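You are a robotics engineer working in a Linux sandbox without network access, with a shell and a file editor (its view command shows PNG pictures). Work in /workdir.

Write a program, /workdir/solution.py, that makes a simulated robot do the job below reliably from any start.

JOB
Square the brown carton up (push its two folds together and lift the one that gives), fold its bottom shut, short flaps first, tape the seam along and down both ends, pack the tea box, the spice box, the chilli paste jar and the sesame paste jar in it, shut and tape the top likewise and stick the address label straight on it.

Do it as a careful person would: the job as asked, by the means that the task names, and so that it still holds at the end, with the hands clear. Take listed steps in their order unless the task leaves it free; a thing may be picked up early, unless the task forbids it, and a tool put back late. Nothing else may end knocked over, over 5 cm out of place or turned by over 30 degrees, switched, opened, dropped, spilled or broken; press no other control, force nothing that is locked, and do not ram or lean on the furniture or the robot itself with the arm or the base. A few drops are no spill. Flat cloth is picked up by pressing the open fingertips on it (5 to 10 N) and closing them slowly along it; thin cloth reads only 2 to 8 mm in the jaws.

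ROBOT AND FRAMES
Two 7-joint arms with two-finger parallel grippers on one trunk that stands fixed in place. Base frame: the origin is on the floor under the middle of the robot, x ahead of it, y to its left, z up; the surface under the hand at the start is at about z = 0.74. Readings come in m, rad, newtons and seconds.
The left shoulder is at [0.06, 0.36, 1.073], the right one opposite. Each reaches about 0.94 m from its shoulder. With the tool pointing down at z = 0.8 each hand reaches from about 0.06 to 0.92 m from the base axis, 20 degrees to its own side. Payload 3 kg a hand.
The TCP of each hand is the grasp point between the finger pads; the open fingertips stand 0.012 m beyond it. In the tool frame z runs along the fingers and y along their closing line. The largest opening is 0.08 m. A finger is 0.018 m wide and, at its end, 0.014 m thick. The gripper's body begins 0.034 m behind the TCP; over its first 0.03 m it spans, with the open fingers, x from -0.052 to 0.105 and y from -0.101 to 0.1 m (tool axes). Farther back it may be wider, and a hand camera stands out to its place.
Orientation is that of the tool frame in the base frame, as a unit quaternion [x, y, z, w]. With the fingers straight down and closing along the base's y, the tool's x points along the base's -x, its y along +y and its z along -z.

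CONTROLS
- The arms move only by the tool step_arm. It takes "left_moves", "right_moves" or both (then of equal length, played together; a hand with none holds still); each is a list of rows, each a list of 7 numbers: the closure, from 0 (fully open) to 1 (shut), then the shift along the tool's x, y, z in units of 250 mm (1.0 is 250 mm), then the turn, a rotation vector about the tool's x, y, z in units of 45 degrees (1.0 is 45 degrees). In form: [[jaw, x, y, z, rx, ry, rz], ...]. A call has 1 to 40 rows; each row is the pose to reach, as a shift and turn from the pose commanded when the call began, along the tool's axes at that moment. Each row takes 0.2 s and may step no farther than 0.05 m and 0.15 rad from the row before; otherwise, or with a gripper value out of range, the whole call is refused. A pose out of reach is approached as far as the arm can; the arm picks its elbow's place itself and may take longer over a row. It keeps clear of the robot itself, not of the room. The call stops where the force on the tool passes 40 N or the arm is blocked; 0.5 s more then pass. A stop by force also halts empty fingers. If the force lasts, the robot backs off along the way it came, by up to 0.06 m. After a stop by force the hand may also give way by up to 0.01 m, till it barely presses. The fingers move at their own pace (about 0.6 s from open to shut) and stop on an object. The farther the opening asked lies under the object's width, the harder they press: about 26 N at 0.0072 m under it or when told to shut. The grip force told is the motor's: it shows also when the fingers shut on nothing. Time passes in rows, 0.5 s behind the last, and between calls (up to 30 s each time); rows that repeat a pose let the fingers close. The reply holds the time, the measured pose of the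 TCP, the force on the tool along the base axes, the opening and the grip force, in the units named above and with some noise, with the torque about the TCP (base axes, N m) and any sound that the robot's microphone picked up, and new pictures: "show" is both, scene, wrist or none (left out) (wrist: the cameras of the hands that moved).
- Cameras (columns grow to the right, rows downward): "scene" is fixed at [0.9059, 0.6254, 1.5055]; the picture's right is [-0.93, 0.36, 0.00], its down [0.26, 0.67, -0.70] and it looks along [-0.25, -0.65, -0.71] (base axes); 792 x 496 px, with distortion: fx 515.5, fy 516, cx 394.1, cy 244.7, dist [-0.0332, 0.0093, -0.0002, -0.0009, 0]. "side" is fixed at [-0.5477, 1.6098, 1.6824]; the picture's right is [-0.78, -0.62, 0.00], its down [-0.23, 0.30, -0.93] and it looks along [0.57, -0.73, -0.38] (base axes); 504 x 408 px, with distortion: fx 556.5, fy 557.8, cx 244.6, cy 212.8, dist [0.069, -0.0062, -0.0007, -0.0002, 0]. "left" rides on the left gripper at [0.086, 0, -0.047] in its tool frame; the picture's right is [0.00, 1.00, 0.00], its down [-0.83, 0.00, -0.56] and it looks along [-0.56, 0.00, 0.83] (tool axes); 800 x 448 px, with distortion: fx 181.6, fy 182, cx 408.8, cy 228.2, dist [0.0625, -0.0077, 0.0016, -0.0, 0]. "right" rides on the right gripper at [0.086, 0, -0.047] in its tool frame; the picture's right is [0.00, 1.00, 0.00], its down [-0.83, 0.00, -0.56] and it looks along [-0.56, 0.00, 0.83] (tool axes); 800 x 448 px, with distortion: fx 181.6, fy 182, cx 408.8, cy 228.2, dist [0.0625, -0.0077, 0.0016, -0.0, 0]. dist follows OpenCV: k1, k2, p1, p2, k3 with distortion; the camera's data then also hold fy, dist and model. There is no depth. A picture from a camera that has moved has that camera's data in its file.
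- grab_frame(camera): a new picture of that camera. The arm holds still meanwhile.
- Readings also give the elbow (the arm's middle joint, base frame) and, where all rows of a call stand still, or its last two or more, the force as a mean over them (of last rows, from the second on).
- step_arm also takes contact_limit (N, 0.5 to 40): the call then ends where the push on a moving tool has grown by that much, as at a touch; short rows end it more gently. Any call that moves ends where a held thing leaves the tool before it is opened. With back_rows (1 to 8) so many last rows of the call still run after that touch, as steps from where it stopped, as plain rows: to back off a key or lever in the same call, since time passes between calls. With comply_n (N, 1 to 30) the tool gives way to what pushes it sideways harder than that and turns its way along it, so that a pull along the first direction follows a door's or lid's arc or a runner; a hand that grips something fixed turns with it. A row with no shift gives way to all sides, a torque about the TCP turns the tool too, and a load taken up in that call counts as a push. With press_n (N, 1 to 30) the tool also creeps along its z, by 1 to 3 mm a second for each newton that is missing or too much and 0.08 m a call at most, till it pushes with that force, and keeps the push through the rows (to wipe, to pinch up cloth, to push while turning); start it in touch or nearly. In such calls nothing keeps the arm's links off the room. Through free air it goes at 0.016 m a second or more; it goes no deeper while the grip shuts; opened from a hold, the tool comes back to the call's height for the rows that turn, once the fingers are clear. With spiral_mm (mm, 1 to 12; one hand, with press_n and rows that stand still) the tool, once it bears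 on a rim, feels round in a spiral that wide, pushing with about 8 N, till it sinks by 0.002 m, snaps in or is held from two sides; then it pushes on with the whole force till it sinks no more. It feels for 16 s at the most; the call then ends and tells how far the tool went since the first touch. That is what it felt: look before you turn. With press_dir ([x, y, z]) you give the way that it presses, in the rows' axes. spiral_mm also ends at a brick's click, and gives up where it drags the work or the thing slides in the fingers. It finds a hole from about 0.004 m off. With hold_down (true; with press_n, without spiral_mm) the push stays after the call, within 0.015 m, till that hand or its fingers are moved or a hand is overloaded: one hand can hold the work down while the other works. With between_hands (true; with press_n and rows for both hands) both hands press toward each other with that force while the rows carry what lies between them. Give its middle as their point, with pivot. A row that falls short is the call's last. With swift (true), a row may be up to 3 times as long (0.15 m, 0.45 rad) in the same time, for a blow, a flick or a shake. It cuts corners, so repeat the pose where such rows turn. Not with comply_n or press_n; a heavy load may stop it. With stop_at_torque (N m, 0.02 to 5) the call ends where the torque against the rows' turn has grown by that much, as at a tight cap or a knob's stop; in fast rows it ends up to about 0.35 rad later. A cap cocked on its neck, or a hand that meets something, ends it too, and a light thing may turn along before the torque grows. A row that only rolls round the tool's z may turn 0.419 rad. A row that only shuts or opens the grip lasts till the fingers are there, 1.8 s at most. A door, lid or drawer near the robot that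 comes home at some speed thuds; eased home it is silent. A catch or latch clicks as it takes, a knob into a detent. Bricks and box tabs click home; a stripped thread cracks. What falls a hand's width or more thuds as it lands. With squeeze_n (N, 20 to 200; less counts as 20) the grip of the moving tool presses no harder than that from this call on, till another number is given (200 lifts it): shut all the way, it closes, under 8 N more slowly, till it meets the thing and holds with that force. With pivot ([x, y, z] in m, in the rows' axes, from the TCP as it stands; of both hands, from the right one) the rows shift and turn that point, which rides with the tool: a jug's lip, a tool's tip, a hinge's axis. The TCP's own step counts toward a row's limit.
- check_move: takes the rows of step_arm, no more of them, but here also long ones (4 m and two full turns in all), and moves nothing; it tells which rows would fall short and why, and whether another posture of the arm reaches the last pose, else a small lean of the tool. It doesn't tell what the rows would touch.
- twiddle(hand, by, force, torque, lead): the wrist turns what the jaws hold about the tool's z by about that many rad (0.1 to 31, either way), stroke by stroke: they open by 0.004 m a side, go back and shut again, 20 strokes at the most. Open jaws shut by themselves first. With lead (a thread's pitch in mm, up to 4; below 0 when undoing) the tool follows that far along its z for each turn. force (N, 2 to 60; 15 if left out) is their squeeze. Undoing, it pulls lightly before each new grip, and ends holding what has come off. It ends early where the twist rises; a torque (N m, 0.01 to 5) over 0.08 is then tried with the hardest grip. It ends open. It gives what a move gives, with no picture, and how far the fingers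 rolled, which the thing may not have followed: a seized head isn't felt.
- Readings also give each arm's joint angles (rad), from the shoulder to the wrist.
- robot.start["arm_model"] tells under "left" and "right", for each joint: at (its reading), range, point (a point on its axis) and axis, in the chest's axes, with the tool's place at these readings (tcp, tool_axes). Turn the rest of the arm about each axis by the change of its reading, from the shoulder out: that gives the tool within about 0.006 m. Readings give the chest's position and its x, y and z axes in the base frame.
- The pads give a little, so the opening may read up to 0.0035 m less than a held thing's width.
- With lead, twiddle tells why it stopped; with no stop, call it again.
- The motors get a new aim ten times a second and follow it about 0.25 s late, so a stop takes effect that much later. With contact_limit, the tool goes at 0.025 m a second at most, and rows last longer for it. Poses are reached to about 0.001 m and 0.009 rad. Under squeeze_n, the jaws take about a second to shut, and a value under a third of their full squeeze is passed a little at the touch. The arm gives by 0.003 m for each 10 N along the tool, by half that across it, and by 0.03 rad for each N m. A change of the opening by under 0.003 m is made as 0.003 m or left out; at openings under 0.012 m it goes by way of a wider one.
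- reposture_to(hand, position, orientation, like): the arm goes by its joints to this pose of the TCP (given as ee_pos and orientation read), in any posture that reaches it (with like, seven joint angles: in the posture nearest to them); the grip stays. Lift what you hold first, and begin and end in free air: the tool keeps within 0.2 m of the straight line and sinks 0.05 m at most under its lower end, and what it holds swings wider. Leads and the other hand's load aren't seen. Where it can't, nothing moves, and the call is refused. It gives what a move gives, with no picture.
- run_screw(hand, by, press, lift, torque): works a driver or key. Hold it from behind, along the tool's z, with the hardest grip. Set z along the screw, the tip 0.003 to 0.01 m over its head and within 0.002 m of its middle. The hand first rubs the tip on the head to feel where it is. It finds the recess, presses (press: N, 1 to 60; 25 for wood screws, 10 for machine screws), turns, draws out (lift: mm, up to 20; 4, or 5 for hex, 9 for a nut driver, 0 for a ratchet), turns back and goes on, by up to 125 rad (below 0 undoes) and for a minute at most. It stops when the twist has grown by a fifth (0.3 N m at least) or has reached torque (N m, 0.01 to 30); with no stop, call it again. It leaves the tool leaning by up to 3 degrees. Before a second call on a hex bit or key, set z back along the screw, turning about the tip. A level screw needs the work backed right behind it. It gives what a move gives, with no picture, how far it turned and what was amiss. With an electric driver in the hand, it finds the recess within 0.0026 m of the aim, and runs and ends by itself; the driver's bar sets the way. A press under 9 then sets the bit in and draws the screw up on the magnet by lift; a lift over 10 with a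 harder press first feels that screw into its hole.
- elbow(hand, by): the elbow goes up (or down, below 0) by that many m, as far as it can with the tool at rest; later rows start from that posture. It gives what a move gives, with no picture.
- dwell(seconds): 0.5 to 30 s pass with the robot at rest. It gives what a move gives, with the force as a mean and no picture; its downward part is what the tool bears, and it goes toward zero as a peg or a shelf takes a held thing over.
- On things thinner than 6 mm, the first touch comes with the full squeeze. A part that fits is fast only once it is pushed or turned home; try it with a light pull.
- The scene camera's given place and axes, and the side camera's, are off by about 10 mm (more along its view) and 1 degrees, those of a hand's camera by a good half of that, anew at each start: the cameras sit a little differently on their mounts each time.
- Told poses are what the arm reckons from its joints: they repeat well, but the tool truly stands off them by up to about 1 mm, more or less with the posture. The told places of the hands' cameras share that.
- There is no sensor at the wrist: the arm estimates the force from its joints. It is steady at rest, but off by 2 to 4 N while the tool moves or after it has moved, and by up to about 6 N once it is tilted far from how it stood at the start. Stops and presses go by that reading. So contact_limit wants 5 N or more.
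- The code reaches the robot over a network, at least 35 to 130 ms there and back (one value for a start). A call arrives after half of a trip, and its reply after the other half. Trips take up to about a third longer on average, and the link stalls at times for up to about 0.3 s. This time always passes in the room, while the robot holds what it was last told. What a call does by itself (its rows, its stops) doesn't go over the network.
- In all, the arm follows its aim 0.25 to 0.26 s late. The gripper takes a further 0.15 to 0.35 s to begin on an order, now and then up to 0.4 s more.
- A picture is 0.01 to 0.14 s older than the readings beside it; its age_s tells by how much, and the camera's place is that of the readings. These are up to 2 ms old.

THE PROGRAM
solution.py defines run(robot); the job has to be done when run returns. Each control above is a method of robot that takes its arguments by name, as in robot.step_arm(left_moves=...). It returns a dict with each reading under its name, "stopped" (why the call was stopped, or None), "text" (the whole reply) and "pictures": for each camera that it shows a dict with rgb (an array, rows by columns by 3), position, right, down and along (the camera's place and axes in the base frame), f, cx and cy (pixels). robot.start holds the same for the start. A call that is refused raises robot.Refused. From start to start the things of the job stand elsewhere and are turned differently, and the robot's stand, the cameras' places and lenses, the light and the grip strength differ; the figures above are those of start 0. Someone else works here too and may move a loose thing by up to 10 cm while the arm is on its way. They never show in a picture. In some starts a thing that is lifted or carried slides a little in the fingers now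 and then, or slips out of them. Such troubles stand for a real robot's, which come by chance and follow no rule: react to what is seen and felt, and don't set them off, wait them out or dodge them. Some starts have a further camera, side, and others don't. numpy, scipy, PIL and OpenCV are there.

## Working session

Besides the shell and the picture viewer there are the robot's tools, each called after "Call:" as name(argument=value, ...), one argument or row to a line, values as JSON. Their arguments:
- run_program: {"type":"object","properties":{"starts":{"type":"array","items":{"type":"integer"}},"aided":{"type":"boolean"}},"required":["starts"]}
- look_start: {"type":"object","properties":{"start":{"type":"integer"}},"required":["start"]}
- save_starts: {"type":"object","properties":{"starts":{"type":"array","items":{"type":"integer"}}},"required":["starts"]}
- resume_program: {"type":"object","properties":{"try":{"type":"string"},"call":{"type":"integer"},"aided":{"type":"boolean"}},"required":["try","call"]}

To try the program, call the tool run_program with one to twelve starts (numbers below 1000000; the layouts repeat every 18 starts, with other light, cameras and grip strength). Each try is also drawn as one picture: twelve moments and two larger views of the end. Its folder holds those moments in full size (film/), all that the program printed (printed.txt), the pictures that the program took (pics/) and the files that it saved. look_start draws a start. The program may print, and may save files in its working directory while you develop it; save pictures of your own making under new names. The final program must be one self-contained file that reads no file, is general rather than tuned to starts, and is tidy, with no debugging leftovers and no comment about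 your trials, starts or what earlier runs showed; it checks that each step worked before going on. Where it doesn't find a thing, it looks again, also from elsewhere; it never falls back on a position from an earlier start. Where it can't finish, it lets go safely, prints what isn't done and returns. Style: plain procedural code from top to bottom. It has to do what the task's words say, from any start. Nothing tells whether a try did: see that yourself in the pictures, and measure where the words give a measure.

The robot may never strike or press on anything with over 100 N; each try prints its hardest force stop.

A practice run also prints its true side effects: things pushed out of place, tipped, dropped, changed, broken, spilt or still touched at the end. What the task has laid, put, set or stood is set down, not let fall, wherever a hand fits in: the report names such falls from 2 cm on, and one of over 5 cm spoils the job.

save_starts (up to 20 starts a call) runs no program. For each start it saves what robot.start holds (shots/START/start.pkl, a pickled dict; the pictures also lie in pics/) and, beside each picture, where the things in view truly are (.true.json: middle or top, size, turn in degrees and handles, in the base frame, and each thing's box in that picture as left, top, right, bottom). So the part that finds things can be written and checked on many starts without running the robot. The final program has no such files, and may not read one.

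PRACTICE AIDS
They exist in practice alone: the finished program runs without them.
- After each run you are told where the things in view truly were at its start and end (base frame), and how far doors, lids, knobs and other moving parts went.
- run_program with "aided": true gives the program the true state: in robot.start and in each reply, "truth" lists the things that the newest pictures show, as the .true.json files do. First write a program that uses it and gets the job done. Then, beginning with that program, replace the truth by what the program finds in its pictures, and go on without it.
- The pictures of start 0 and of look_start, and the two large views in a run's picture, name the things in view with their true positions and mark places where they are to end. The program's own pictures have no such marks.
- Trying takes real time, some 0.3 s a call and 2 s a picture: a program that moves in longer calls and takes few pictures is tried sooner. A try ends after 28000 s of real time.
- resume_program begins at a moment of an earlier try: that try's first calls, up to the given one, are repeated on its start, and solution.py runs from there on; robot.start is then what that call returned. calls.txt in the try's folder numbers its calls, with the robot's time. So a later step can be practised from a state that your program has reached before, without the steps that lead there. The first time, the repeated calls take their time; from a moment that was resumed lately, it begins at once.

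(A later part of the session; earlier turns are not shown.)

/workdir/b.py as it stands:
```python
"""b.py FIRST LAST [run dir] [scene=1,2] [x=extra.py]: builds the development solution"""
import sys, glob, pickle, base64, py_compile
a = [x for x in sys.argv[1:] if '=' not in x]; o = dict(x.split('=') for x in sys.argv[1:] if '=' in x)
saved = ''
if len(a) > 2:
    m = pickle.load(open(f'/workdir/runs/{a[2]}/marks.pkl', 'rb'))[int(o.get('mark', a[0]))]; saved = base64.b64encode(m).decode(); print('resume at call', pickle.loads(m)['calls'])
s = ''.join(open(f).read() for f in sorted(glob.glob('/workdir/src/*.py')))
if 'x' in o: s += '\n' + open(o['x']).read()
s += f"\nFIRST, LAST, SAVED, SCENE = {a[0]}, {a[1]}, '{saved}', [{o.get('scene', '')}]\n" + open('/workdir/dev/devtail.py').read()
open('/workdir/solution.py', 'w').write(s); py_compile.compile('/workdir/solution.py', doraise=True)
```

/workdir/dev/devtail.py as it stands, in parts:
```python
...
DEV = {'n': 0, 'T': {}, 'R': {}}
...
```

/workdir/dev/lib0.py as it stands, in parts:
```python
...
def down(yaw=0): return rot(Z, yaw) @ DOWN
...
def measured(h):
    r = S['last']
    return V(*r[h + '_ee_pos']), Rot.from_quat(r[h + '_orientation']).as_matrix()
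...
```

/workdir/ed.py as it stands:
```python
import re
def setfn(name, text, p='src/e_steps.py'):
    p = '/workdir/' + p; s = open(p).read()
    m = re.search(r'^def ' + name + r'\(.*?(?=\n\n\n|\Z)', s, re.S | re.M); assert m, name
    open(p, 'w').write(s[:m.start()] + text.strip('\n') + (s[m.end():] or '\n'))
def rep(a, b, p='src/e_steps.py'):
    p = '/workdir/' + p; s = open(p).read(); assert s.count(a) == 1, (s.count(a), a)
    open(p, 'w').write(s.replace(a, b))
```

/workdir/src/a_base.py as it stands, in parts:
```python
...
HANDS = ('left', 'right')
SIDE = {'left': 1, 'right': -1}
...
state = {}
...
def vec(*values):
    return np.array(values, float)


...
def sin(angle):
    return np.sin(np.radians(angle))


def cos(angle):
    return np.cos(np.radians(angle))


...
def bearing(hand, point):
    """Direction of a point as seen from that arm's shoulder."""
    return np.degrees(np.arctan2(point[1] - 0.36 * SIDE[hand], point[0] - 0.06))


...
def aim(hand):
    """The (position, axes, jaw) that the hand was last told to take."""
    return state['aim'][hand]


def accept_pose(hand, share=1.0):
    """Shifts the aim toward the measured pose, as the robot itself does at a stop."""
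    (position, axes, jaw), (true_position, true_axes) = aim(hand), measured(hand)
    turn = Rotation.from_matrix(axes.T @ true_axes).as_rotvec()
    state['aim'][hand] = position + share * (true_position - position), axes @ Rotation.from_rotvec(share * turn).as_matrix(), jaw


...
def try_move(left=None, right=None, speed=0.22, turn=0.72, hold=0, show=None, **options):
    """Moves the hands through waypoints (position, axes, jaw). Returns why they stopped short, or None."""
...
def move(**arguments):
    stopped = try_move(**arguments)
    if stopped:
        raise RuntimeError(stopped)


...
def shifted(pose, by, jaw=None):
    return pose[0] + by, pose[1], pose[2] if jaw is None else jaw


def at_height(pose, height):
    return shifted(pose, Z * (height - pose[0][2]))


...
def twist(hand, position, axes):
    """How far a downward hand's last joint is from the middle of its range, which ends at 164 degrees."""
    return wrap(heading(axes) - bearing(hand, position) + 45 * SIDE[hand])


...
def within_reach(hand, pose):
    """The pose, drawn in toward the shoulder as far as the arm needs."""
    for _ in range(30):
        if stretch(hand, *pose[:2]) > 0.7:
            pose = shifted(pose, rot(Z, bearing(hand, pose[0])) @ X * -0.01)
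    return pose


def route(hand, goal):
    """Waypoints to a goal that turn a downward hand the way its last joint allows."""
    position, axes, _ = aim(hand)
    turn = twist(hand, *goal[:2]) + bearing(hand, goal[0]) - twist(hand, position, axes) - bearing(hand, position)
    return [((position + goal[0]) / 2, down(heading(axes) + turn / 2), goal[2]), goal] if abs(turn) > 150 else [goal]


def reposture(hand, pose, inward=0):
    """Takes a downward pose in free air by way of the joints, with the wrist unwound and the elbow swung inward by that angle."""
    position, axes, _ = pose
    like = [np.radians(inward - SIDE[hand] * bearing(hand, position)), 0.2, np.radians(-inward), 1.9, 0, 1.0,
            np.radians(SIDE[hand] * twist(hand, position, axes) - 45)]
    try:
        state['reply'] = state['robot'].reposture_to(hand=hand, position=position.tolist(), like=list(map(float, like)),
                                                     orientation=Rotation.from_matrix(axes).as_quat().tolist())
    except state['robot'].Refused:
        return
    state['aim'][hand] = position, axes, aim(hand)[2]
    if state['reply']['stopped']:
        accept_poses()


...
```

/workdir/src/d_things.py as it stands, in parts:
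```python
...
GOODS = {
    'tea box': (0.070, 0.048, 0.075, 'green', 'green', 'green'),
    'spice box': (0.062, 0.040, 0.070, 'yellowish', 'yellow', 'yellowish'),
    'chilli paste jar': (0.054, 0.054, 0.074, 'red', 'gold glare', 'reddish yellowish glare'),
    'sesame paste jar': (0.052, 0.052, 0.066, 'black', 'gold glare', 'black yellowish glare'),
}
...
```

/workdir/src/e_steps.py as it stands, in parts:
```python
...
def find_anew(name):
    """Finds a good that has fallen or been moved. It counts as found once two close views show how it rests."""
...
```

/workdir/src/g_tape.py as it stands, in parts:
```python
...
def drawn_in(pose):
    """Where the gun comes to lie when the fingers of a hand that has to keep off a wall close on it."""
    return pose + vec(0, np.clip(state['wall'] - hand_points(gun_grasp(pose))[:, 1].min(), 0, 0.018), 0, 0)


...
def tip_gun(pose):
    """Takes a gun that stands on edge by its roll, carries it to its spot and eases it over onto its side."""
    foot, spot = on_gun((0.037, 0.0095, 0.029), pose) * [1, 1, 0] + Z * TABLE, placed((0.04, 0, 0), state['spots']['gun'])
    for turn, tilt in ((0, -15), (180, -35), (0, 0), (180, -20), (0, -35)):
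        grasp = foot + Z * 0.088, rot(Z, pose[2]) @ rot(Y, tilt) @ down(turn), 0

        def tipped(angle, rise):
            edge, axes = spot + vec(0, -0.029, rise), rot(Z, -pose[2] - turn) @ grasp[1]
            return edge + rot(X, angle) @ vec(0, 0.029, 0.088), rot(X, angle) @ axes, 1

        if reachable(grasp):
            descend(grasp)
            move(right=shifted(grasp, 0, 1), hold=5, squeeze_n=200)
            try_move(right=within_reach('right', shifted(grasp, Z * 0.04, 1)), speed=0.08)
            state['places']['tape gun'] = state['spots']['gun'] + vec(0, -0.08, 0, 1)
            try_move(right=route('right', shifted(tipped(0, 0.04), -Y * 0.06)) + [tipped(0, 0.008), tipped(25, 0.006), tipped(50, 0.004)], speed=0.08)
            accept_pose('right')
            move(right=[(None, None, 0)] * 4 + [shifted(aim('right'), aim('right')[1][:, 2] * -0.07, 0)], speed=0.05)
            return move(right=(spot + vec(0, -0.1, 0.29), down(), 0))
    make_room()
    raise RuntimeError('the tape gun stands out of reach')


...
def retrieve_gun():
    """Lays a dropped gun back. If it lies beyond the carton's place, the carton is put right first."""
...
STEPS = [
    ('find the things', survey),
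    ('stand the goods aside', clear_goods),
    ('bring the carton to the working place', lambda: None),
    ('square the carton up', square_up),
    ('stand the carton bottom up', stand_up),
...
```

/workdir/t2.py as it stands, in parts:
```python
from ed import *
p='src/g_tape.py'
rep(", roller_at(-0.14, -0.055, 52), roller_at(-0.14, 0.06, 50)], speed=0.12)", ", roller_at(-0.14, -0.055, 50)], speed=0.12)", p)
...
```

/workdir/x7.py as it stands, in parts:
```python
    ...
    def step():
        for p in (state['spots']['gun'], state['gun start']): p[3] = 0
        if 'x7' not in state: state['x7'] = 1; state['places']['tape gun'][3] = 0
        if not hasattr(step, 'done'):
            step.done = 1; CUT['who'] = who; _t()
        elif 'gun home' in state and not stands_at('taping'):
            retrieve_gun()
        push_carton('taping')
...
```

```bash
cd /workdir && cut -c1-150 runs/098_start68/log.txt | sed -n 1,95p
```

```text
=== 7 setup t=281.4
[94]  l:550,360,1044 e-33,180,-16 F-1,2,-2 w80   
[95]  r:550,-360,1044 e-33,-240,-16 F-0,-0,2 w80   
[96] reposture_to l:550,360,1100 e-33,180,40 F-1,1,-3 w80   
[97] reposture_to r:550,-360,1101 e-33,-240,41 F0,1,1 w80   
[98]  l:585,176,1116 F0,1,-2 w80 r:585,-123,1116 F0,2,1 w80   |C558,15,866 y-8 t90 I569,91,911 w87 b:52/48/89/89 t:./1/./.
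  * carton  True 572,89 y-8.2 sk2.6 48/52/82/82 (86 1) true 569,91,911 y-8 t 87 b:52/48/89/89 t:./1/./.
[99]  l:552,239,1116 F-0,1,-2 w80 r:552,-61,1116 F1,2,-0 w80   |C558,15,866 y-8 t90 I569,91,911 w87 b:52/48/89/89 t:1/././.
  * carton  True 572,91 y-8.4 sk2.0 48/52/76/82 (81 -0) true 569,91,911 y-8 t 87 b:52/48/89/89 t:1/././.
=== 8 tape the bottom t=292.2
[100]  r:531,-150,1030 F0,2,2 w80   |C558,15,866 y-8 t90 I569,91,911 w87 b:52/48/89/89 t:1/1/./.
  * gun  602,-91 7.7 2.0 (0 144 136) true 599,-93,785 y6 t90 
[101]  r:531,-150,1030 F0,2,2 w80   |C558,15,866 y-8 t90 I569,91,911 w87 b:52/48/89/89 t:1/1/./.
[102]  r:532,-90,1030 F-0,-0,2 w80   |C558,15,866 y-8 t90 I569,91,911 w87 b:52/48/89/89 t:1/./0/.
  * gun  600,-93 5.4 2.0 (0 147 145) true 599,-93,785 y6 t90 
[103]  r:530,-93,1030 F0,2,2 w80   |C558,15,866 y-8 t90 I569,91,911 w87 b:52/48/89/89 t:1/./0/.
  * gun  598,-93 5.4 2.0 (0 149 147) true 599,-93,785 y6 t90 
[104]  l:552,242,1116 F-0,1,-2 w80 r:552,-59,1116 F-0,1,-1 w80   |C558,15,866 y-8 t90 I569,91,911 w87 b:52/48/89/89 t:1/././.
  * carton  True 571,92 y-8.4 sk1.8 49/51/74/77 (83 -1) true 569,91,911 y-8 t 87 b:52/48/89/89 t:1/././.
[105]  l:590,220,1045 F-0,0,-2 w80 r:552,-35,1045 F2,-1,3 w80   |C558,15,866 y-8 t90 I569,91,911 w87 b:52/48/89/89 t:1/././.
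[106]  l:587,201,906 F-1,1,-2 w80 r:555,-17,905 F-2,2,2 w80   |C558,15,866 y-8 t90 I569,91,911 w87 b:52/48/89/89 t:1/1/./.
[107]  l:589,300,905 F-0,5,-2 w80 r:588,118,905 F-2,-3,4 w80   |C585,133,866 y0 t90 I585,210,911 w87 b:52/48/89/89 t:0/1/./.
[108]  l:589,340,1045 F-2,1,-3 w80 r:588,80,1045 F0,1,2 w80   |C585,133,866 y0 t90 I585,209,911 w87 b:52/48/89/89 t:0/1/./.
failed tip_gun:1570 < pick_gun:1661 < retrieve_gun:1836 < tape_seam:1844 RuntimeError: the tape gun stands out of reach
Trying again to tape the bottom: the tape gun stands out of reach.
[109]  l:589,339,1060 F-1,0,-4 w80   |C585,133,866 y0 t90 I585,209,911 w87 b:52/48/89/89 t:0/1/./.
[110]  r:588,80,1060 F-2,2,2 w80   |C585,133,866 y0 t90 I585,209,911 w87 b:52/48/89/89 t:0/1/./.
[111] reposture_to l:550,360,1100 e-39,21,40 F1,0,-2 w80   
[112] reposture_to r:551,-358,1100 e-38,-438,40 F1,0,3 w80   
[113]  l:569,360,1116 F-0,1,-2 w80 r:568,60,1115 F-0,2,3 w80   |C585,133,866 y0 t90 I585,209,911 w87 b:52/48/89/89 t:0/1/./.
  * carton  True 588,210 y-0.3 sk2.4 48/53/74/78 (81 -1) true 585,209,911 y0 t 87 b:52/48/89/89 t:0/1/./.
=== 8 tape the bottom t=327.5
[114]  r:528,-93,1030 F-1,2,2 w80   |C585,133,866 y0 t90 I585,209,911 w87 b:52/48/89/89 t:0/1/./.
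  * gun  600,-93 5.5 2.0 (0 148 143) true 599,-93,785 y6 t90 
[115]  r:530,-92,1029 F1,2,2 w80   |C585,133,866 y0 t90 I585,209,911 w87 b:52/48/89/89 t:0/1/./.
  * gun  597,-93 5.5 2.0 (0 148 144) true 599,-93,785 y6 t90 
[116]  r:635,-89,929 F0,3,2 w80   |C585,133,866 y0 t90 I585,209,911 w87 b:52/48/89/89 t:0/1/./.
[117] reposture_to r:634,-89,928 F-2,-0,-0 w80   
[118]  r:634,-90,828 F-0,1,3 w80   |C585,133,866 y0 t90 I585,209,911 w87 b:52/48/89/89 t:0/./0/.
[119]  r:634,-90,828 F-1,1,2 w54   |C585,133,866 y0 t90 I585,209,911 w87 b:52/48/89/89 t:0/./0/.
[120]  r:634,-89,868 F1,-0,-3 w54   |C585,133,866 y0 t90 I585,209,911 w87 b:52/48/89/89 t:0/./0/.
[121]  r:668,-223,836 e-2,35,13 F0,0,-1 w54 q-0.7,0.8,0.8,2.2,-0.1,0.2,0.1 el299,-480,1260  !!the right forearm leant on something, up to 91 N; stoppe
[122]  r:662,-234,856 e12,23,-39 F1,1,-1 w80 q-0.8,0.7,0.9,2.2,-0.1,0.2,0.1 el284,-487,1274  !!the right forearm leant on something, up to 13 N; stopp
failed move:136 < tip_gun:1567 < pick_gun:1661 < retrieve_gun:1836 RuntimeError: stopped in row 8 (right hand): the arm was blocked; the commanded pos
Trying again to tape the bottom: stopped in row 8 (right hand): the arm was blocked; the commanded pose is now the measured one.
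[123]  l:569,357,1060 F1,1,-2 w80  !!the right forearm leant on something, up to 6 N |C585,133,866 y0 t90 I585,209,911 w87 b:52/48/89/89 t:./1/./.
[124]  r:661,-233,856 e-1,0,-204 F2,2,1 w80 q-0.8,0.7,0.9,2.2,-0.1,0.2,0.1 el284,-487,1274  !!the right forearm leant on something, up to 19 N; stoppe
[125] reposture_to l:550,360,1100 e-19,2,39 F-0,0,-2 w80  !!the right forearm leant on something, up to 5 N 
[126] reposture_to r:550,-360,1100 e-112,-127,244 F0,2,1 w80   
[127]  l:569,360,1116 F-0,0,-3 w80 r:567,60,1116 F1,1,3 w80   |C585,133,866 y0 t90 I585,209,911 w87 b:52/48/89/89 t:0/1/0/.
  * carton  True 588,210 y-0.5 sk2.4 49/52/76/76 (84 -1) true 585,209,911 y0 t 87 b:52/48/89/89 t:0/1/0/.
=== 8 tape the bottom t=361.6
[128]  r:560,-261,1031 F1,2,1 w80   |C585,133,866 y0 t90 I585,209,911 w87 b:52/48/89/89 t:./1/./.
  * gun  610,-279 -17.1 0.0 (160) true 610,-279,769 y-17 t0 
[129]  r:560,-260,1030 F1,0,2 w80   |C585,133,866 y0 t90 I585,209,911 w87 b:52/48/89/89 t:./1/./.
[130]  r:534,-273,910 F2,1,2 w80   |C585,133,866 y0 t90 I585,209,911 w87 b:52/48/89/89 t:./1/0/.
  * gun  610,-278 -17.1 0.0 (161) true 610,-279,769 y-17 t0 
[131]  r:534,-272,910 F0,0,4 w80   |C585,133,866 y0 t90 I585,209,911 w87 b:52/48/89/89 t:./1/0/.
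  * gun  610,-278 -17.0 0.0 (160) true 610,-279,769 y-17 t0 
[132]  r:565,-282,869 F-0,-0,3 w48   |C585,133,866 y0 t90 I585,209,911 w87 b:52/48/89/89 t:./1/0/.
[133] reposture_to r:565,-282,869 F1,0,1 w48   
[134]  r:565,-282,769 F0,1,1 w48   |C585,133,866 y0 t90 I585,209,911 w87 b:52/48/89/89 t:./1/0/.
[135]  r:564,-283,769 F-0,1,4 w22  !!rol146,-578,-150 T0.03 a0.1 |C585,133,866 y0 t90 I585,209,911 w87 b:52/48/89/89 t:./1/0/.
[136]  r:597,-198,849 F0,-0,-4 w22  !!rol189,-442,-118 T0.03 a0.3 |C585,133,866 y0 t90 I585,209,911 w87 b:52/48/89/89 t:0/1/./.
[137]  r:597,-198,863 F0,1,-5 w22  !!rol189,-441,-103 T0.19 a0.0 |C585,133,866 y0 t90 I585,209,911 w87 b:52/48/89/89 t:0/1/./.
[138] reposture_to r:597,-197,864 F0,-0,-4 w22  !!rol189,-441,-103 T0.21 a0.2 
[139]  r:598,-442,849 e-0,-2,0 F-1,3,-4 w22  !!rol195,-670,-117 T0.08 a-0.1 |C585,133,866 y0 t90 I585,209,911 w87 b:52/48/89/89 t:./1/0/.
[140]  r:655,-442,781 F0,1,-2 w22  !!rol258,-668,-138 T0.15 a0.0 |C585,133,866 y0 t90 I585,209,911 w87 b:52/48/89/89 t:./1/./.
[141]  r:655,-441,770 F-0,0,-1 w22  !!rol258,-667,-149 T0.18 a0.0 |C585,133,866 y0 t90 I585,209,911 w87 b:52/48/89/89 t:./1/./.
[142]  r:655,-442,840 F-1,1,-1 w48   |C585,133,866 y0 t90 I585,209,911 w87 b:52/48/89/89 t:./1/./.
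[143]  r:656,-416,910 F1,0,-0 w48   |C585,133,866 y0 t90 I585,209,911 w87 b:52/48/89/89 t:./1/./.
[144]  r:623,-416,911 F2,2,3 w80   |C585,133,866 y0 t90 I585,209,911 w87 b:52/48/89/89 t:./1/./.
  * gun  696,-421 5.2 0.0 (180) true 697,-421,769 y5 t0 
[145]  r:623,-417,1030 F1,-0,1 w80   |C585,133,866 y0 t90 I585,209,911 w87 b:52/48/89/89 t:./1/0/.
[146]  l:569,360,1116 F-1,1,-2 w80 r:567,60,1117 F1,-0,2 w80   |C585,133,866 y0 t90 I585,209,911 w87 b:52/48/89/89 t:0/1/0/.
  * carton  True 588,210 y-0.4 sk2.3 49/52/77/75 (81 -1) true 585,209,911 y0 t 87 b:52/48/89/89 t:0/1/0/.
[147]  l:589,358,1068 F-0,0,-4 w64 r:587,63,1069 F-1,-2,2 w64   |C585,133,866 y0 t90 I585,209,911 w87 b:52/48/89/89 t:0/1/0/.
[148]  l:589,350,1013 F-0,-0,-4 w64 r:587,70,1013 F-0,-1,1 w64   |C585,133,866 y0 t90 I585,209,911 w87 b:52/48/89/89 t:0/1/0/.
[149]  l:589,308,882 F-1,0,-4 w64 r:587,113,882 F1,-1,3 w64   |C585,133,866 y0 t90 I585,209,911 w87 b:52/48/89/89 t:0/1/0/.
[150]  l:603,121,882 e1,2,0 F-0,6,-4 w64 r:598,-61,882 e1,-3,0 F-1,-5,3 w64   |C596,-47,866 y-1 t90 I598,30,911 w87 b:52/48/89/89 t:2/0/0/.
[151]  l:604,170,1083 F0,-0,-4 w64 r:596,-110,1082 F-2,1,0 w64   |C596,-47,866 y-2 t90 I598,30,911 w87 b:52/48/89/89 t:2/0/0/.
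[152] reposture_to l:605,219,1112 e0,50,30 F-2,1,-4 w64   
[153] reposture_to r:596,-160,1113 e-0,-51,30 F-0,3,2 w64   
[154]  l:580,180,1116 F-0,0,-2 w80 r:580,-120,1116 F-1,1,1 w80   |C596,-47,866 y-2 t90 I598,30,911 w87 b:52/48/89/89 t:2/0/0/.
  * carton  True 601,30 y-1.8 sk2.4 48/52/77/76 (85 -0) true 598,30,911 y-2 t 87 b:52/48/89/89 t:2/0/0/.
[155]  r:623,-417,910 F0,0,2 w80   |C596,-47,866 y-2 t90 I598,30,911 w87 b:52/48/89/89 t:./0/./.
  * gun  696,-421 5.1 0.0 (175) true 697,-421,769 y5 t0 
[156]  r:656,-416,869 F0,0,2 w48   |C596,-47,866 y-2 t90 I598,30,911 w87 b:52/48/89/89 t:./././.
[157] reposture_to r:656,-417,869 F-0,-1,1 w48   
[158]  r:656,-442,769 F3,2,2 w48   |C596,-47,866 y-2 t90 I598,30,911 w87 b:52/48/89/89 t:./././.
[159]  r:656,-442,769 F2,1,3 w22  !!rol256,-482,-151 T0.40 a0.4 |C596,-47,866 y-2 t90 I598,30,911 w87 b:52/48/89/89 t:./././.
[160]  r:596,-197,849 F-1,0,-3 w22  !!rol181,-255,-117 T0.11 a-0.1 |C596,-47,866 y-2 t90 I598,30,911 w87 b:52/48/89/89 t:2/././-0
[161]  r:597,-197,864 F1,1,-4 w22  !!rol181,-256,-102 T0.27 a-0.1 |C596,-47,866 y-2 t90 I598,30,911 w87 b:52/48/89/89 t:2/././.
[162] reposture_to r:597,-197,864 F1,-0,-4 w22  !!rol182,-256,-102 T0.33 a-0.1 
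[163]  r:782,25,1051 F-0,2,-2 w22  !!rol142,-0,-50 T-0.21 a-0.5 |C596,-47,866 y-2 t90 I598,30,911 w87 b:52/48/89/89 t:./././-0
```

```bash
cd /workdir && cat > e_tmp.py <<'EOF'
from ed import *
rep('''            try_move(right=within_reach('right', shifted(grasp, Z * 0.04, 1)), speed=0.08)
            state['places']['tape gun'] = state['spots']['gun'] + vec(0, -0.08, 0, 1)
            try_move(right=route('right', shifted(tipped(0, 0.04), -Y * 0.06)) + [tipped(0, 0.008), tipped(25, 0.006), tipped(50, 0.004)], speed=0.08)
            accept_pose('right')
            move(right=[(None, None, 0)] * 4 + [shifted(aim('right'), aim('right')[1][:, 2] * -0.07, 0)], speed=0.05)
            return move(right=(spot + vec(0, -0.1, 0.29), down(), 0))
''','''            way = [within_reach('right', shifted(grasp, Z * 0.04, 1))] + route('right', shifted(tipped(0, 0.04), -Y * 0.06))
            if not try_move(right=way + [tipped(0, 0.04)], speed=0.08):
                reposture('right', tipped(42, 0.04), 35)
                try_move(right=shifted(aim('right'), -Z * 0.036), speed=0.02, contact_limit=10)
            state['places']['tape gun'] = vec(*aim('right')[0][:2], 0, 1)
            clear = shifted(aim('right'), aim('right')[1][:, 2] * -0.04, 0)
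            move(right=[(None, None, 0)] * 4 + [clear, within_reach('right', shifted(clear, Z * 0.08))], speed=0.05)
            return reposture('right', (spot + vec(0, -0.1, 0.29), down(), 0))
''','src/g_tape.py')
EOF
python3 e_tmp.py; cat > x9.py <<'EOF'
def setup():
    DEV['q'] = 1
    state['gun home'] = drawn_in(state['places']['tape gun']); state['places']['tape gun'] = vec(0.6, -0.093, 5, 2); state['carton']['pose'] = vec(.588, .21, 0)
    retrieve_gun()
STEPS[7] = ('setup', setup)
def attempt(step, robot):
    step()
EOF
python3 b.py 7 7 097_start68 mark=8 x=x9.py scene=7; sed -n 128,134p runs/098_start68/calls.txt
```

```text
resume at call 93
128 320.4 s step_arm
129 321.5 s reposture_to
130 324.0 s reposture_to
131 327.5 s step_arm
132 331.3 s step_arm
133 332.7 s step_arm
134 335.7 s step_arm
```

Call:
resume_program(
  try="098_start68",
  call=131,
  aided=true,
)

```text
start 68: the program ran to its end; ended at 400 s after 33 calls; force stops 0; side effects: none; picture: runs/099_start68/film.png
truly, at the start (base frame, m): brown carton middle [0.658, -0.034, 0.742], turned -74.0 degrees; tea box middle [0.574, 0.186, 0.777], turned 140.0 degrees; brown carton inside top [0.615, -0.046, 0.818], turned -74.0 degrees; spice box middle [0.683, 0.289, 0.775], turned 163.0 degrees; chilli paste jar middle [0.664, 0.209, 0.777], turned -85.0 degrees; sesame paste jar middle [0.853, 0.311, 0.773], turned -172.0 degrees; address label middle [0.926, -0.34, 0.815], turned -88.0 degrees; brown carton back bottom flap middle [0.612, -0.202, 0.751], turned to 0.0 degrees (shut 90.0, open 0.0); brown carton back wall middle [0.698, -0.179, 0.751], turned to 178.0 degrees (shut 90.0, open 0.0); brown carton back top flap middle [0.783, -0.155, 0.751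], turned to 0.0 degrees (shut 90.0, open 0.0); brown carton front bottom flap middle [0.572, -0.058, 0.742], turned to 0.0 degrees (shut 90.0, open 0.0); brown carton left bottom flap middle [0.568, -0.028, 0.748], turned to 0.0 degrees (shut 90.0, open 0.0); brown carton left wall middle [0.649, -0.005, 0.748], turned to 2.0 degrees (shut 90.0, open 0.0); red tape gun middle [0.697, -0.439, 0.769], turned 5.0 degrees; brown carton front top flap middle [0.743, -0.01, 0.742], turned to 0.0 degrees (shut 90.0, open 0.0); brown carton left top flap middle [0.731, 0.018, 0.748], turned to 0.0 degrees (shut 90.0, open 0.0)
truly, at the end (base frame, m): brown carton middle [0.585, 0.133, 0.866], turned 0.0 degrees; tea box middle [0.566, 0.601, 0.777], turned 90.0 degrees; brown carton inside top [0.585, 0.209, 0.911], turned 0.0 degrees; spice box middle [0.566, 0.706, 0.775], turned -90.0 degrees; chilli paste jar middle [0.667, 0.6, 0.777], turned -176.0 degrees; sesame paste jar middle [0.666, 0.704, 0.773], turned 153.0 degrees; address label middle [0.926, -0.34, 0.815], turned -88.0 degrees; brown carton back bottom flap middle [0.592, 0.258, 0.943], turned to 47.9 degrees (shut 90.0, open 0.0); brown carton left bottom flap middle [0.52, 0.208, 0.914], turned to 88.7 degrees (shut 90.0, open 0.0); brown carton back wall middle [0.592, 0.286, 0.866], turned to 92.6 degrees (shut 90.0, open 0.0); brown carton front bottom flap middle [0.585, 0.163, 0.941], turned to 52.1 degrees (shut 90.0, open 0.0); brown carton right bottom flap middle [0.657, 0.211, 0.914], turned to 88.7 degrees (shut 90.0, open 0.0); brown carton left wall middle [0.482, 0.21, 0.866], turned to 87.4 degrees (shut 90.0, open 0.0); brown carton back top flap middle [0.592, 0.286, 0.778], turned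 to 0.7 degrees (shut 90.0, open 0.0); brown carton left top flap middle [0.482, 0.21, 0.782], turned to 0.0 degrees (shut 90.0, open 0.0); red tape gun middle [0.696, -0.421, 0.769], turned 5.0 degrees
truly, parts that move: brown carton back bottom flap turns from 90 (shut) to 0 (open) degrees: 0 at the start, 0 to 47.9 on the way, 47.9 at the end; brown carton back wall turns from 90 (shut) to 0 (open) degrees: 178 at the start, 92.6 to 178 on the way, 92.6 at the end; brown carton back top flap turns from 90 (shut) to 0 (open) degrees: 0 at the start, 0 to 0.7 on the way, 0.7 at the end; brown carton front bottom flap turns from 90 (shut) to 0 (open) degrees: 0 at the start, 0 to 52.1 on the way, 52.1 at the end; brown carton left bottom flap turns from 90 (shut) to 0 (open) degrees: 0 at the start, 0 to 88.7 on the way, 88.7 at the end; brown carton left wall turns from 90 (shut) to 0 (open) degrees: 2 at the start, 2 to 87.4 on the way, 87.4 at the end; brown carton front top flap turns from 90 (shut) to 0 (open) degrees: 0 at the start, 0 to 0.6 on the way, 0.5 at the end; brown carton left top flap turns from 90 (shut) to 0 (open) degrees: 0 at the start, 0 to 0 on the way, 0 at the end
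```

```bash
cd /workdir && sed 's/|C.*//' runs/099_start68/log.txt | cut -c1-170 | sed -n 1,32p
```

```text
=== 7 setup t=327.5
[94]  r:515,86,1030 e-15,180,0 F1,2,3 w80 q0.6,0.3,0.2,1.8,-0.1,1.1,0.8 el197,-252,1349   
  * gun  597,-90 3.4 2.0 (102 0 140 134) true 599,-93,785 y6 t90 
[95]  r:519,-0,1030 e-8,89,-0 F2,1,2 w80 q0.5,0.1,0.2,2.0,-0.0,1.0,0.7 el166,-288,1373   
  * gun  597,-92 4.3 2.0 (0 146 139) true 599,-93,785 y6 t90 
[96]  r:630,-44,928 e-4,46,1 F0,0,2 w80 q0.4,0.4,0.1,2.0,-0.3,0.5,0.7 el237,-273,1333   
[97] reposture_to r:634,-89,927 F-1,1,0 w80 q0.1,0.4,0.4,2.1,-0.5,0.5,0.7 el245,-317,1338   
[98]  r:634,-89,828 F-1,2,1 w80 q0.2,0.6,0.2,2.0,-0.6,0.4,0.8 el292,-299,1294   
[99]  r:634,-89,828 F-1,2,0 w54 q0.2,0.6,0.2,2.0,-0.6,0.4,0.8 el292,-299,1295   
[100]  r:670,-180,868 F2,-1,-2 w54 q-0.0,0.5,0.3,2.1,-0.5,0.4,0.7 el279,-339,1315   
[101] reposture_to r:670,-246,865 e0,-66,-3 F-1,1,-2 w54 q-0.4,0.5,0.5,2.1,1.0,0.5,-0.8 el281,-412,1308   
[102]  r:670,-246,829 F-0,2,-1 w54 q-0.4,0.6,0.5,2.0,1.1,0.5,-0.9 el300,-419,1287   
[103]  r:660,-272,938 F-0,0,2 w80 q-0.5,0.3,0.5,2.1,1.0,0.6,-0.7 el232,-403,1347   
[104] reposture_to r:670,-280,1031 e11,-8,93 F1,2,2 w80 q0.2,0.2,-0.0,1.9,0.0,1.0,0.1 el213,-338,1361   
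[105]  r:600,-246,1031 F2,2,2 w80 q0.2,0.1,0.0,2.1,-0.0,1.0,0.2 el157,-340,1384   
  * gun  621,-265 -12.1 0.0 (163) true 621,-265,769 y-12 t0 
[106]  r:600,-246,1030 F2,2,2 w80 q0.2,0.1,0.0,2.1,-0.0,1.0,0.2 el157,-340,1384   
[107]  r:543,-266,910 F0,2,3 w80 q0.2,0.1,-0.0,2.4,0.0,0.6,0.4 el171,-338,1380   
  * gun  622,-265 -12.0 0.0 (166) true 621,-265,769 y-12 t0 
[108]  r:577,-273,869 F1,1,1 w48 q0.2,0.2,-0.1,2.5,-0.3,0.2,0.7 el209,-331,1362   
[109] reposture_to r:577,-273,869 F0,2,0 w48 q-0.2,0.3,0.3,2.4,-0.6,0.3,0.9 el216,-368,1360   
[110]  r:577,-274,768 F0,1,3 w48 q0.0,0.5,0.0,2.3,-1.0,0.1,1.2 el290,-349,1304   
[111]  r:577,-273,769 F-0,-0,2 w22 q0.0,0.5,0.0,2.3,-1.0,0.1,1.2 el290,-350,1305  !!rol161,-555,-151 T-0.30 a0.2 
[112]  r:596,-197,848 F1,0,-1 w22 q-0.3,0.5,0.6,2.2,-0.4,0.6,0.6 el269,-376,1323  !!rol185,-442,-119 T0.03 a0.5 
[113]  r:597,-197,863 F-1,3,-3 w22 q-0.3,0.4,0.6,2.2,-0.4,0.7,0.6 el260,-375,1331  !!rol186,-442,-103 T0.03 a0.2 
[114] reposture_to r:597,-197,863 F-0,0,-5 w22 q0.8,0.4,-0.5,2.2,0.3,0.6,0.1 el221,-247,1334  !!rol186,-441,-103 T0.06 a0.0 
[115]  r:598,-440,849 F0,2,-1 w22 q0.4,0.4,-0.6,2.2,0.4,0.6,-0.5 el253,-321,1333  !!rol190,-669,-117 T0.09 a-0.1 
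[116]  r:655,-442,781 F1,0,-3 w22 q0.1,0.6,-0.2,2.1,0.8,0.2,-0.8 el311,-341,1281  !!rol253,-670,-139 T0.11 a0.2 
[117]  r:656,-442,770 F0,-1,-3 w22 q0.1,0.7,-0.2,2.1,0.8,0.2,-0.8 el317,-343,1274  !!rol254,-669,-150 T0.16 a0.2 
[118]  r:655,-441,840 F0,1,-1 w48 q0.3,0.5,-0.3,2.2,0.7,0.3,-0.7 el278,-332,1315   
[119]  r:656,-416,910 F1,0,1 w48 q0.4,0.3,-0.5,2.2,0.5,0.4,-0.5 el234,-326,1347   
[120]  r:623,-416,910 F1,2,2 w80 q0.5,0.3,-0.6,2.2,0.3,0.7,-0.4 el229,-324,1350   
```

```bash
cd /workdir && sed -i "s/reposture('right', tipped(42, 0.04), 35)/reposture('right', tipped(42, 0.04), 70)/" src/g_tape.py && sed -i 's/    retrieve_gun()/    tip_gun(look_at_gun()); look_at_gun()/' x9.py && sed -i "s/    DEV\['q'\] = 1/    DEV['q'] = 1; state['aim'] = {h: (*measured(h), 0) for h in HANDS}/" x9.py && python3 b.py 7 7 097_start68 mark=8 x=x9.py
```

```text
resume at call 93
```

Call:
resume_program(
  try="098_start68",
  call=131,
  aided=true,
)

```text
start 68: the program ran to its end; ended at 353 s after 9 calls; force stops 0; side effects: none; picture: runs/100_start68/film.png
truly, at the start (base frame, m): brown carton middle [0.658, -0.034, 0.742], turned -74.0 degrees; tea box middle [0.574, 0.186, 0.777], turned 140.0 degrees; brown carton inside top [0.615, -0.046, 0.818], turned -74.0 degrees; spice box middle [0.683, 0.289, 0.775], turned 163.0 degrees; chilli paste jar middle [0.664, 0.209, 0.777], turned -85.0 degrees; sesame paste jar middle [0.853, 0.311, 0.773], turned -172.0 degrees; address label middle [0.926, -0.34, 0.815], turned -88.0 degrees; brown carton back bottom flap middle [0.612, -0.202, 0.751], turned to 0.0 degrees (shut 90.0, open 0.0); brown carton back wall middle [0.698, -0.179, 0.751], turned to 178.0 degrees (shut 90.0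, open 0.0); brown carton back top flap middle [0.783, -0.155, 0.751], turned to 0.0 degrees (shut 90.0, open 0.0); brown carton front bottom flap middle [0.572, -0.058, 0.742], turned to 0.0 degrees (shut 90.0, open 0.0); brown carton left bottom flap middle [0.568, -0.028, 0.748], turned to 0.0 degrees (shut 90.0, open 0.0); brown carton left wall middle [0.649, -0.005, 0.748], turned to 2.0 degrees (shut 90.0, open 0.0); red tape gun middle [0.697, -0.439, 0.769], turned 5.0 degrees; brown carton front top flap middle [0.743, -0.01, 0.742], turned to 0.0 degrees (shut 90.0, open 0.0); brown carton left top flap middle [0.731, 0.018, 0.748], turned to 0.0 degrees (shut 90.0, open 0.0)
truly, at the end (base frame, m): brown carton middle [0.585, 0.133, 0.866], turned 0.0 degrees; tea box middle [0.566, 0.601, 0.777], turned 90.0 degrees; brown carton inside top [0.585, 0.209, 0.911], turned 0.0 degrees; spice box middle [0.566, 0.706, 0.775], turned -90.0 degrees; chilli paste jar middle [0.667, 0.6, 0.777], turned -176.0 degrees; sesame paste jar middle [0.666, 0.704, 0.773], turned 153.0 degrees; address label middle [0.926, -0.34, 0.815], turned -88.0 degrees; brown carton back bottom flap middle [0.592, 0.258, 0.943], turned to 47.9 degrees (shut 90.0, open 0.0); brown carton left bottom flap middle [0.52, 0.208, 0.914], turned to 88.7 degrees (shut 90.0, open 0.0); brown carton back wall middle [0.592, 0.286, 0.866], turned to 92.6 degrees (shut 90.0, open 0.0); brown carton front bottom flap middle [0.585, 0.163, 0.941], turned to 52.1 degrees (shut 90.0, open 0.0); brown carton right bottom flap middle [0.657, 0.211, 0.914], turned to 88.7 degrees (shut 90.0, open 0.0); brown carton left wall middle [0.482, 0.21, 0.866], turned to 87.4 degrees (shut 90.0, open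 0.0); red tape gun middle [0.558, -0.445, 0.769], turned -35.0 degrees; brown carton right wall middle [0.695, 0.209, 0.866], turned to 87.4 degrees (shut 90.0, open 0.0); brown carton back top flap middle [0.592, 0.286, 0.778], turned to 0.7 degrees (shut 90.0, open 0.0)
truly, parts that move: brown carton back bottom flap turns from 90 (shut) to 0 (open) degrees: 0 at the start, 0 to 47.9 on the way, 47.9 at the end; brown carton back wall turns from 90 (shut) to 0 (open) degrees: 178 at the start, 92.6 to 178 on the way, 92.6 at the end; brown carton back top flap turns from 90 (shut) to 0 (open) degrees: 0 at the start, 0 to 0.7 on the way, 0.7 at the end; brown carton front bottom flap turns from 90 (shut) to 0 (open) degrees: 0 at the start, 0 to 52.1 on the way, 52.1 at the end; brown carton left bottom flap turns from 90 (shut) to 0 (open) degrees: 0 at the start, 0 to 88.7 on the way, 88.7 at the end; brown carton left wall turns from 90 (shut) to 0 (open) degrees: 2 at the start, 2 to 87.4 on the way, 87.4 at the end; brown carton front top flap turns from 90 (shut) to 0 (open) degrees: 0 at the start, 0 to 0.5 on the way, 0.5 at the end; brown carton left top flap turns from 90 (shut) to 0 (open) degrees: 0 at the start, 0 to 0 on the way, 0 at the end
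```

```bash
cd /workdir && sed 's/|C.*//' runs/100_start68/log.txt | cut -c1-170 | sed -n 6,20p; cat > x10.py <<'EOF'
def setup():
    state['aim'] = {h: (*measured(h), 0) for h in HANDS}
    state['waiting'] = ['tea box', 'chilli paste jar']
    state['places'].update({'spice box': vec(.62, .675, 90, 0), 'sesame paste jar': vec(.519, .677, 0, 0)})
    find_anew('chilli paste jar')
    rng = np.random.default_rng(1)
    for name in list(GOODS) * 2:
        a = rng.uniform(0, 360); print('---', name)
        state['places'][name] = state['places'][name] + vec(.1 * cos(a), .1 * sin(a), 0, 0); find_anew(name)
    print('--- sesame from above'); state['places']['sesame paste jar'] += vec(.128, .025, 0, 0); find_anew('sesame paste jar')
STEPS[1] = ('setup', setup)
def attempt(step, robot):
    step()
EOF
python3 b.py 1 1 097_start62 x=x10.py
```

```text
[97]  r:638,-89,828 F-0,0,1 w80 q0.2,0.6,0.2,2.0,-0.6,0.4,0.8 el294,-300,1293   
[98]  r:637,-89,828 F0,0,2 w54 q0.2,0.6,0.2,2.0,-0.6,0.4,0.8 el294,-300,1293   
[99]  r:670,-180,868 F1,-0,-3 w54 q-0.0,0.5,0.3,2.1,-0.5,0.4,0.7 el279,-339,1315   
[100] reposture_to r:565,-281,1027 e-105,-101,159 F0,2,-3 w54 q1.3,-0.4,-1.2,2.5,-0.0,0.5,0.1 el102,-474,1376  !!the right forearm leant on something, up to 46 N; stopped
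[101]  r:565,-281,992 F0,0,0 w54 q1.4,-0.4,-1.3,2.5,0.1,0.4,0.1 el122,-465,1376   
[102]  r:554,-295,1030 e-0,1,-77 F-0,1,1 w80 q1.2,-0.4,-1.1,2.5,-0.0,0.5,0.1 el87,-483,1374  !!the right forearm leant on something, up to 10 N; heard: thud; stopped in r
failed move:136 < tip_gun:1569 < setup:2052 < go:2119 RuntimeError: stopped in row 10 (right hand): the arm was blocked; the commanded pose is now the mea
crashed RuntimeError: stopped in row 10 (right hand): the arm was blocked; the commanded pose is now the measured one
resume at call 6
```

Call:
resume_program(
  try="096_start62",
  call=28,
  aided=true,
)

```text
start 62: the program ran to its end; ended at 199 s after 38 calls; force stops 0; side effects: none; picture: runs/101_start62/film.png
truly, at the start (base frame, m): brown carton middle [0.624, -0.103, 0.742], turned -83.0 degrees; tea box middle [0.631, 0.087, 0.777], turned 116.0 degrees; brown carton inside top [0.579, -0.108, 0.818], turned -83.0 degrees; spice box middle [0.519, 0.193, 0.775], turned 60.0 degrees; chilli paste jar middle [0.805, 0.118, 0.777], turned 128.0 degrees; sesame paste jar middle [0.616, 0.181, 0.773], turned 35.0 degrees; address label middle [0.891, -0.436, 0.815], turned -74.0 degrees; brown carton back bottom flap middle [0.553, -0.262, 0.751], turned to 0.0 degrees (shut 90.0, open 0.0); brown carton right bottom flap middle [0.56, -0.292, 0.744], turned to -0.0 degrees (shut 90.0, open 0.0); brown carton back wall middle [0.641, -0.252, 0.751], turned to 178.0 degrees (shut 90.0, open 0.0); brown carton front bottom flap middle [0.535, -0.113, 0.742], turned to 0.0 degrees (shut 90.0, open 0.0); brown carton left bottom flap middle [0.536, -0.083, 0.748], turned to 0.0 degrees (shut 90.0, open 0.0); brown carton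 left wall middle [0.62, -0.073, 0.748], turned to 2.0 degrees (shut 90.0, open 0.0); brown carton back top flap middle [0.729, -0.242, 0.751], turned to 0.0 degrees (shut 90.0, open 0.0); brown carton front top flap middle [0.712, -0.093, 0.742], turned to 0.0 degrees (shut 90.0, open 0.0); brown carton left top flap middle [0.705, -0.063, 0.748], turned to 0.0 degrees (shut 90.0, open 0.0)
truly, at the end (base frame, m): brown carton middle [0.624, -0.103, 0.742], turned -83.0 degrees; tea box middle [0.631, 0.087, 0.777], turned 116.0 degrees; brown carton inside top [0.579, -0.108, 0.818], turned -83.0 degrees; spice box middle [0.62, 0.675, 0.775], turned 90.0 degrees; chilli paste jar middle [0.746, 0.198, 0.777], turned 128.0 degrees; sesame paste jar middle [0.519, 0.677, 0.773], turned 44.0 degrees; address label middle [0.891, -0.436, 0.815], turned -74.0 degrees; brown carton right bottom flap middle [0.56, -0.292, 0.744], turned to -0.0 degrees (shut 90.0, open 0.0); brown carton back bottom flap middle [0.553, -0.262, 0.751], turned to 0.0 degrees (shut 90.0, open 0.0); brown carton right wall middle [0.644, -0.282, 0.744], turned to 2.0 degrees (shut 90.0, open 0.0); brown carton back wall middle [0.641, -0.252, 0.751], turned to 178.0 degrees (shut 90.0, open 0.0); red tape gun middle [0.678, -0.526, 0.769], turned -5.0 degrees; brown carton right top flap middle [0.729, -0.272, 0.744], turned to -0.0 degrees (shut 90.0, open 0.0); brown carton back top flap middle [0.729, -0.242, 0.751], turned to 0.0 degrees (shut 90.0, open 0.0); brown carton front bottom flap middle [0.535, -0.113, 0.742], turned to 0.0 degrees (shut 90.0, open 0.0); brown carton left bottom flap middle [0.536, -0.083, 0.748], turned to 0.0 degrees (shut 90.0, open 0.0)
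truly, parts that move: brown carton back bottom flap turns from 90 (shut) to 0 (open) degrees: 0 at the start, 0 to 0 on the way, 0 at the end; brown carton right bottom flap turns from 90 (shut) to 0 (open) degrees: -0 at the start, -0 to -0 on the way, -0 at the end; brown carton back wall turns from 90 (shut) to 0 (open) degrees: 178 at the start, 178 to 178 on the way, 178 at the end; brown carton front bottom flap turns from 90 (shut) to 0 (open) degrees: 0 at the start, 0 to 0 on the way, 0 at the end; brown carton left bottom flap turns from 90 (shut) to 0 (open) degrees: 0 at the start, 0 to 0 on the way, 0 at the end; brown carton left wall turns from 90 (shut) to 0 (open) degrees: 2 at the start, 2 to 2 on the way, 2 at the end; brown carton back top flap turns from 90 (shut) to 0 (open) degrees: 0 at the start, 0 to 0 on the way, 0 at the end; brown carton front top flap turns from 90 (shut) to 0 (open) degrees: 0 at the start, 0 to 0 on the way, 0 at the end
```

```bash
cd /workdir && sed 's/|C.*//' runs/101_start62/log.txt | cut -c1-150 | grep -v "^\[.* w80 *$"
```

```text
=== 1 setup t=72.4
  * fallen chilli paste jar None (66 94 94 67) true 746,198,777 y128 t0 
  * fallen chilli paste jar 747,197 2.4 0.0 (148 91 91 120) true 746,198,777 y128 t0 
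  * fallen chilli paste jar 745,198 167.7 0.0 (166 77 77 128) true 746,198,777 y128 t0 
--- tea box
  * fallen tea box 643,82 113.7 2.0 (143 131 146 120) true 631,87,777 y116 t0 
  * fallen tea box 631,87 115.8 0.0 (164 104 111 89) true 631,87,777 y116 t0 
--- spice box
  * fallen spice box 621,675 89.1 0.0 (125 122 105 120) true 620,675,775 y90 t0 
  * fallen spice box 620,675 270.1 0.0 (178 116 119 113) true 620,675,775 y90 t0 
--- chilli paste jar
  * fallen chilli paste jar 747,198 18.5 0.0 (145 114 114 128) true 746,198,777 y128 t0 
  * fallen chilli paste jar 746,198 235.3 0.0 (168 76 76 130) true 746,198,777 y128 t0 
--- sesame paste jar
  * fallen sesame paste jar 519,676 215.8 0.0 (140 105 105 125) true 519,677,773 y44 t0 
  * fallen sesame paste jar 520,676 252.1 0.0 (156 78 78 117) true 519,677,773 y44 t0 
--- tea box
  * fallen tea box 630,87 116.9 0.0 (152 119 120 91) true 631,87,777 y116 t0 
  * fallen tea box 630,87 115.3 0.0 (156 108 115 86) true 631,87,777 y116 t0 
--- spice box
  * fallen spice box 619,675 89.8 0.0 (151 121 135 146) true 620,675,775 y90 t0 
  * fallen spice box 620,675 89.9 0.0 (179 116 116 111) true 620,675,775 y90 t0 
--- chilli paste jar
  * fallen chilli paste jar None (71 96 96 71) true 746,198,777 y128 t0 
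  * fallen chilli paste jar 747,197 -28.6 0.0 (149 89 89 121) true 746,198,777 y128 t0 
  * fallen chilli paste jar 745,198 55.3 0.0 (168 75 75 130) true 746,198,777 y128 t0 
--- sesame paste jar
  * fallen sesame paste jar 520,676 33.8 0.0 (166 95 95 133) true 519,677,773 y44 t0 
  * fallen sesame paste jar 520,676 72.5 0.0 (157 79 79 118) true 519,677,773 y44 t0 
--- sesame from above
  * fallen sesame paste jar None (0 0 0 0) true 519,677,773 y44 t0 
  * fallen sesame paste jar None (0 0 0 0) true 519,677,773 y44 t0 
  * fallen sesame paste jar 521,677 -8.0 0.0 (140 86 86 126) true 519,677,773 y44 t0 
  * fallen sesame paste jar 520,677 -57.4 0.0 (158 78 78 119) true 519,677,773 y44 t0 
The carton is packed, taped and labelled.
```

```bash
cd /workdir && cat > e_tmp.py <<'EOF'
from ed import *
rep('''def reposture(hand, pose, inward=0):
    """Takes a downward pose in free air by way of the joints, with the wrist unwound and the elbow swung inward by that angle."""
    position, axes, _ = pose
    like = [np.radians(inward - SIDE[hand] * bearing(hand, position)), 0.2, np.radians(-inward), 1.9, 0, 1.0,
            np.radians(SIDE[hand] * twist(hand, position, axes) - 45)]
''','''def reposture(hand, pose, inward=0, forearm=0):
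    """Takes a downward pose in free air by way of the joints, with the elbow swung inward and the forearm rolled by these angles."""
    position, axes, _ = pose
    like = [np.radians(inward - SIDE[hand] * bearing(hand, position)), 0.2, np.radians(-inward), 1.9, np.radians(forearm), 1.0,
            np.radians(SIDE[hand] * twist(hand, position, axes) - 45 - forearm)]
''','src/a_base.py')
rep('''                reposture('right', tipped(42, 0.04), 70)
                try_move(right=shifted(aim('right'), -Z * 0.036), speed=0.02, contact_limit=10)
''','''                reposture('right', tipped(42, 0.04), 15, 90)
                try_move(right=at_height(aim('right'), tipped(42, 0.004)[0][2]), speed=0.02, contact_limit=10)
''','src/g_tape.py')
EOF
python3 e_tmp.py && python3 b.py 7 7 097_start68 mark=8 x=x9.py
```

```text
resume at call 93
```

Call:
resume_program(
  try="098_start68",
  call=131,
  aided=true,
)

```text
start 68: the program ran to its end; ended at 369 s after 17 calls; force stops 0; side effects: none; picture: runs/102_start68/film.png
truly, at the start (base frame, m): brown carton middle [0.658, -0.034, 0.742], turned -74.0 degrees; tea box middle [0.574, 0.186, 0.777], turned 140.0 degrees; brown carton inside top [0.615, -0.046, 0.818], turned -74.0 degrees; spice box middle [0.683, 0.289, 0.775], turned 163.0 degrees; chilli paste jar middle [0.664, 0.209, 0.777], turned -85.0 degrees; sesame paste jar middle [0.853, 0.311, 0.773], turned -172.0 degrees; address label middle [0.926, -0.34, 0.815], turned -88.0 degrees; brown carton back bottom flap middle [0.612, -0.202, 0.751], turned to 0.0 degrees (shut 90.0, open 0.0); brown carton back wall middle [0.698, -0.179, 0.751], turned to 178.0 degrees (shut 90.0, open 0.0); brown carton back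 top flap middle [0.783, -0.155, 0.751], turned to 0.0 degrees (shut 90.0, open 0.0); brown carton front bottom flap middle [0.572, -0.058, 0.742], turned to 0.0 degrees (shut 90.0, open 0.0); brown carton left bottom flap middle [0.568, -0.028, 0.748], turned to 0.0 degrees (shut 90.0, open 0.0); brown carton left wall middle [0.649, -0.005, 0.748], turned to 2.0 degrees (shut 90.0, open 0.0); red tape gun middle [0.697, -0.439, 0.769], turned 5.0 degrees; brown carton front top flap middle [0.743, -0.01, 0.742], turned to 0.0 degrees (shut 90.0, open 0.0); brown carton left top flap middle [0.731, 0.018, 0.748], turned to 0.0 degrees (shut 90.0, open 0.0)
truly, at the end (base frame, m): brown carton middle [0.585, 0.133, 0.866], turned 0.0 degrees; tea box middle [0.566, 0.601, 0.777], turned 90.0 degrees; spice box middle [0.566, 0.706, 0.775], turned -90.0 degrees; chilli paste jar middle [0.667, 0.6, 0.777], turned -176.0 degrees; sesame paste jar middle [0.666, 0.704, 0.773], turned 153.0 degrees; address label middle [0.926, -0.34, 0.815], turned -88.0 degrees; brown carton back bottom flap middle [0.592, 0.258, 0.943], turned to 47.9 degrees (shut 90.0, open 0.0); brown carton left bottom flap middle [0.52, 0.208, 0.914], turned to 88.7 degrees (shut 90.0, open 0.0); brown carton back wall middle [0.592, 0.286, 0.866], turned to 92.6 degrees (shut 90.0, open 0.0); brown carton front bottom flap middle [0.585, 0.163, 0.941], turned to 52.1 degrees (shut 90.0, open 0.0); brown carton right bottom flap middle [0.657, 0.211, 0.914], turned to 88.7 degrees (shut 90.0, open 0.0); brown carton left wall middle [0.482, 0.21, 0.866], turned to 87.4 degrees (shut 90.0, open 0.0); brown carton back top flap middle [0.592, 0.286, 0.778], turned to 0.7 degrees (shut 90.0,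 open 0.0); red tape gun middle [0.615, -0.265, 0.769], turned -18.0 degrees; brown carton left top flap middle [0.482, 0.21, 0.782], turned to 0.0 degrees (shut 90.0, open 0.0); brown carton right top flap middle [0.695, 0.209, 0.782], turned to -0.0 degrees (shut 90.0, open 0.0)
truly, parts that move: brown carton back bottom flap turns from 90 (shut) to 0 (open) degrees: 0 at the start, 0 to 47.9 on the way, 47.9 at the end; brown carton back wall turns from 90 (shut) to 0 (open) degrees: 178 at the start, 92.6 to 178 on the way, 92.6 at the end; brown carton back top flap turns from 90 (shut) to 0 (open) degrees: 0 at the start, 0 to 0.7 on the way, 0.7 at the end; brown carton front bottom flap turns from 90 (shut) to 0 (open) degrees: 0 at the start, 0 to 52.1 on the way, 52.1 at the end; brown carton left bottom flap turns from 90 (shut) to 0 (open) degrees: 0 at the start, 0 to 88.7 on the way, 88.7 at the end; brown carton left wall turns from 90 (shut) to 0 (open) degrees: 2 at the start, 2 to 87.4 on the way, 87.4 at the end; brown carton front top flap turns from 90 (shut) to 0 (open) degrees: 0 at the start, 0 to 0.5 on the way, 0.5 at the end; brown carton left top flap turns from 90 (shut) to 0 (open) degrees: 0 at the start, 0 to 0 on the way, 0 at the end
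```

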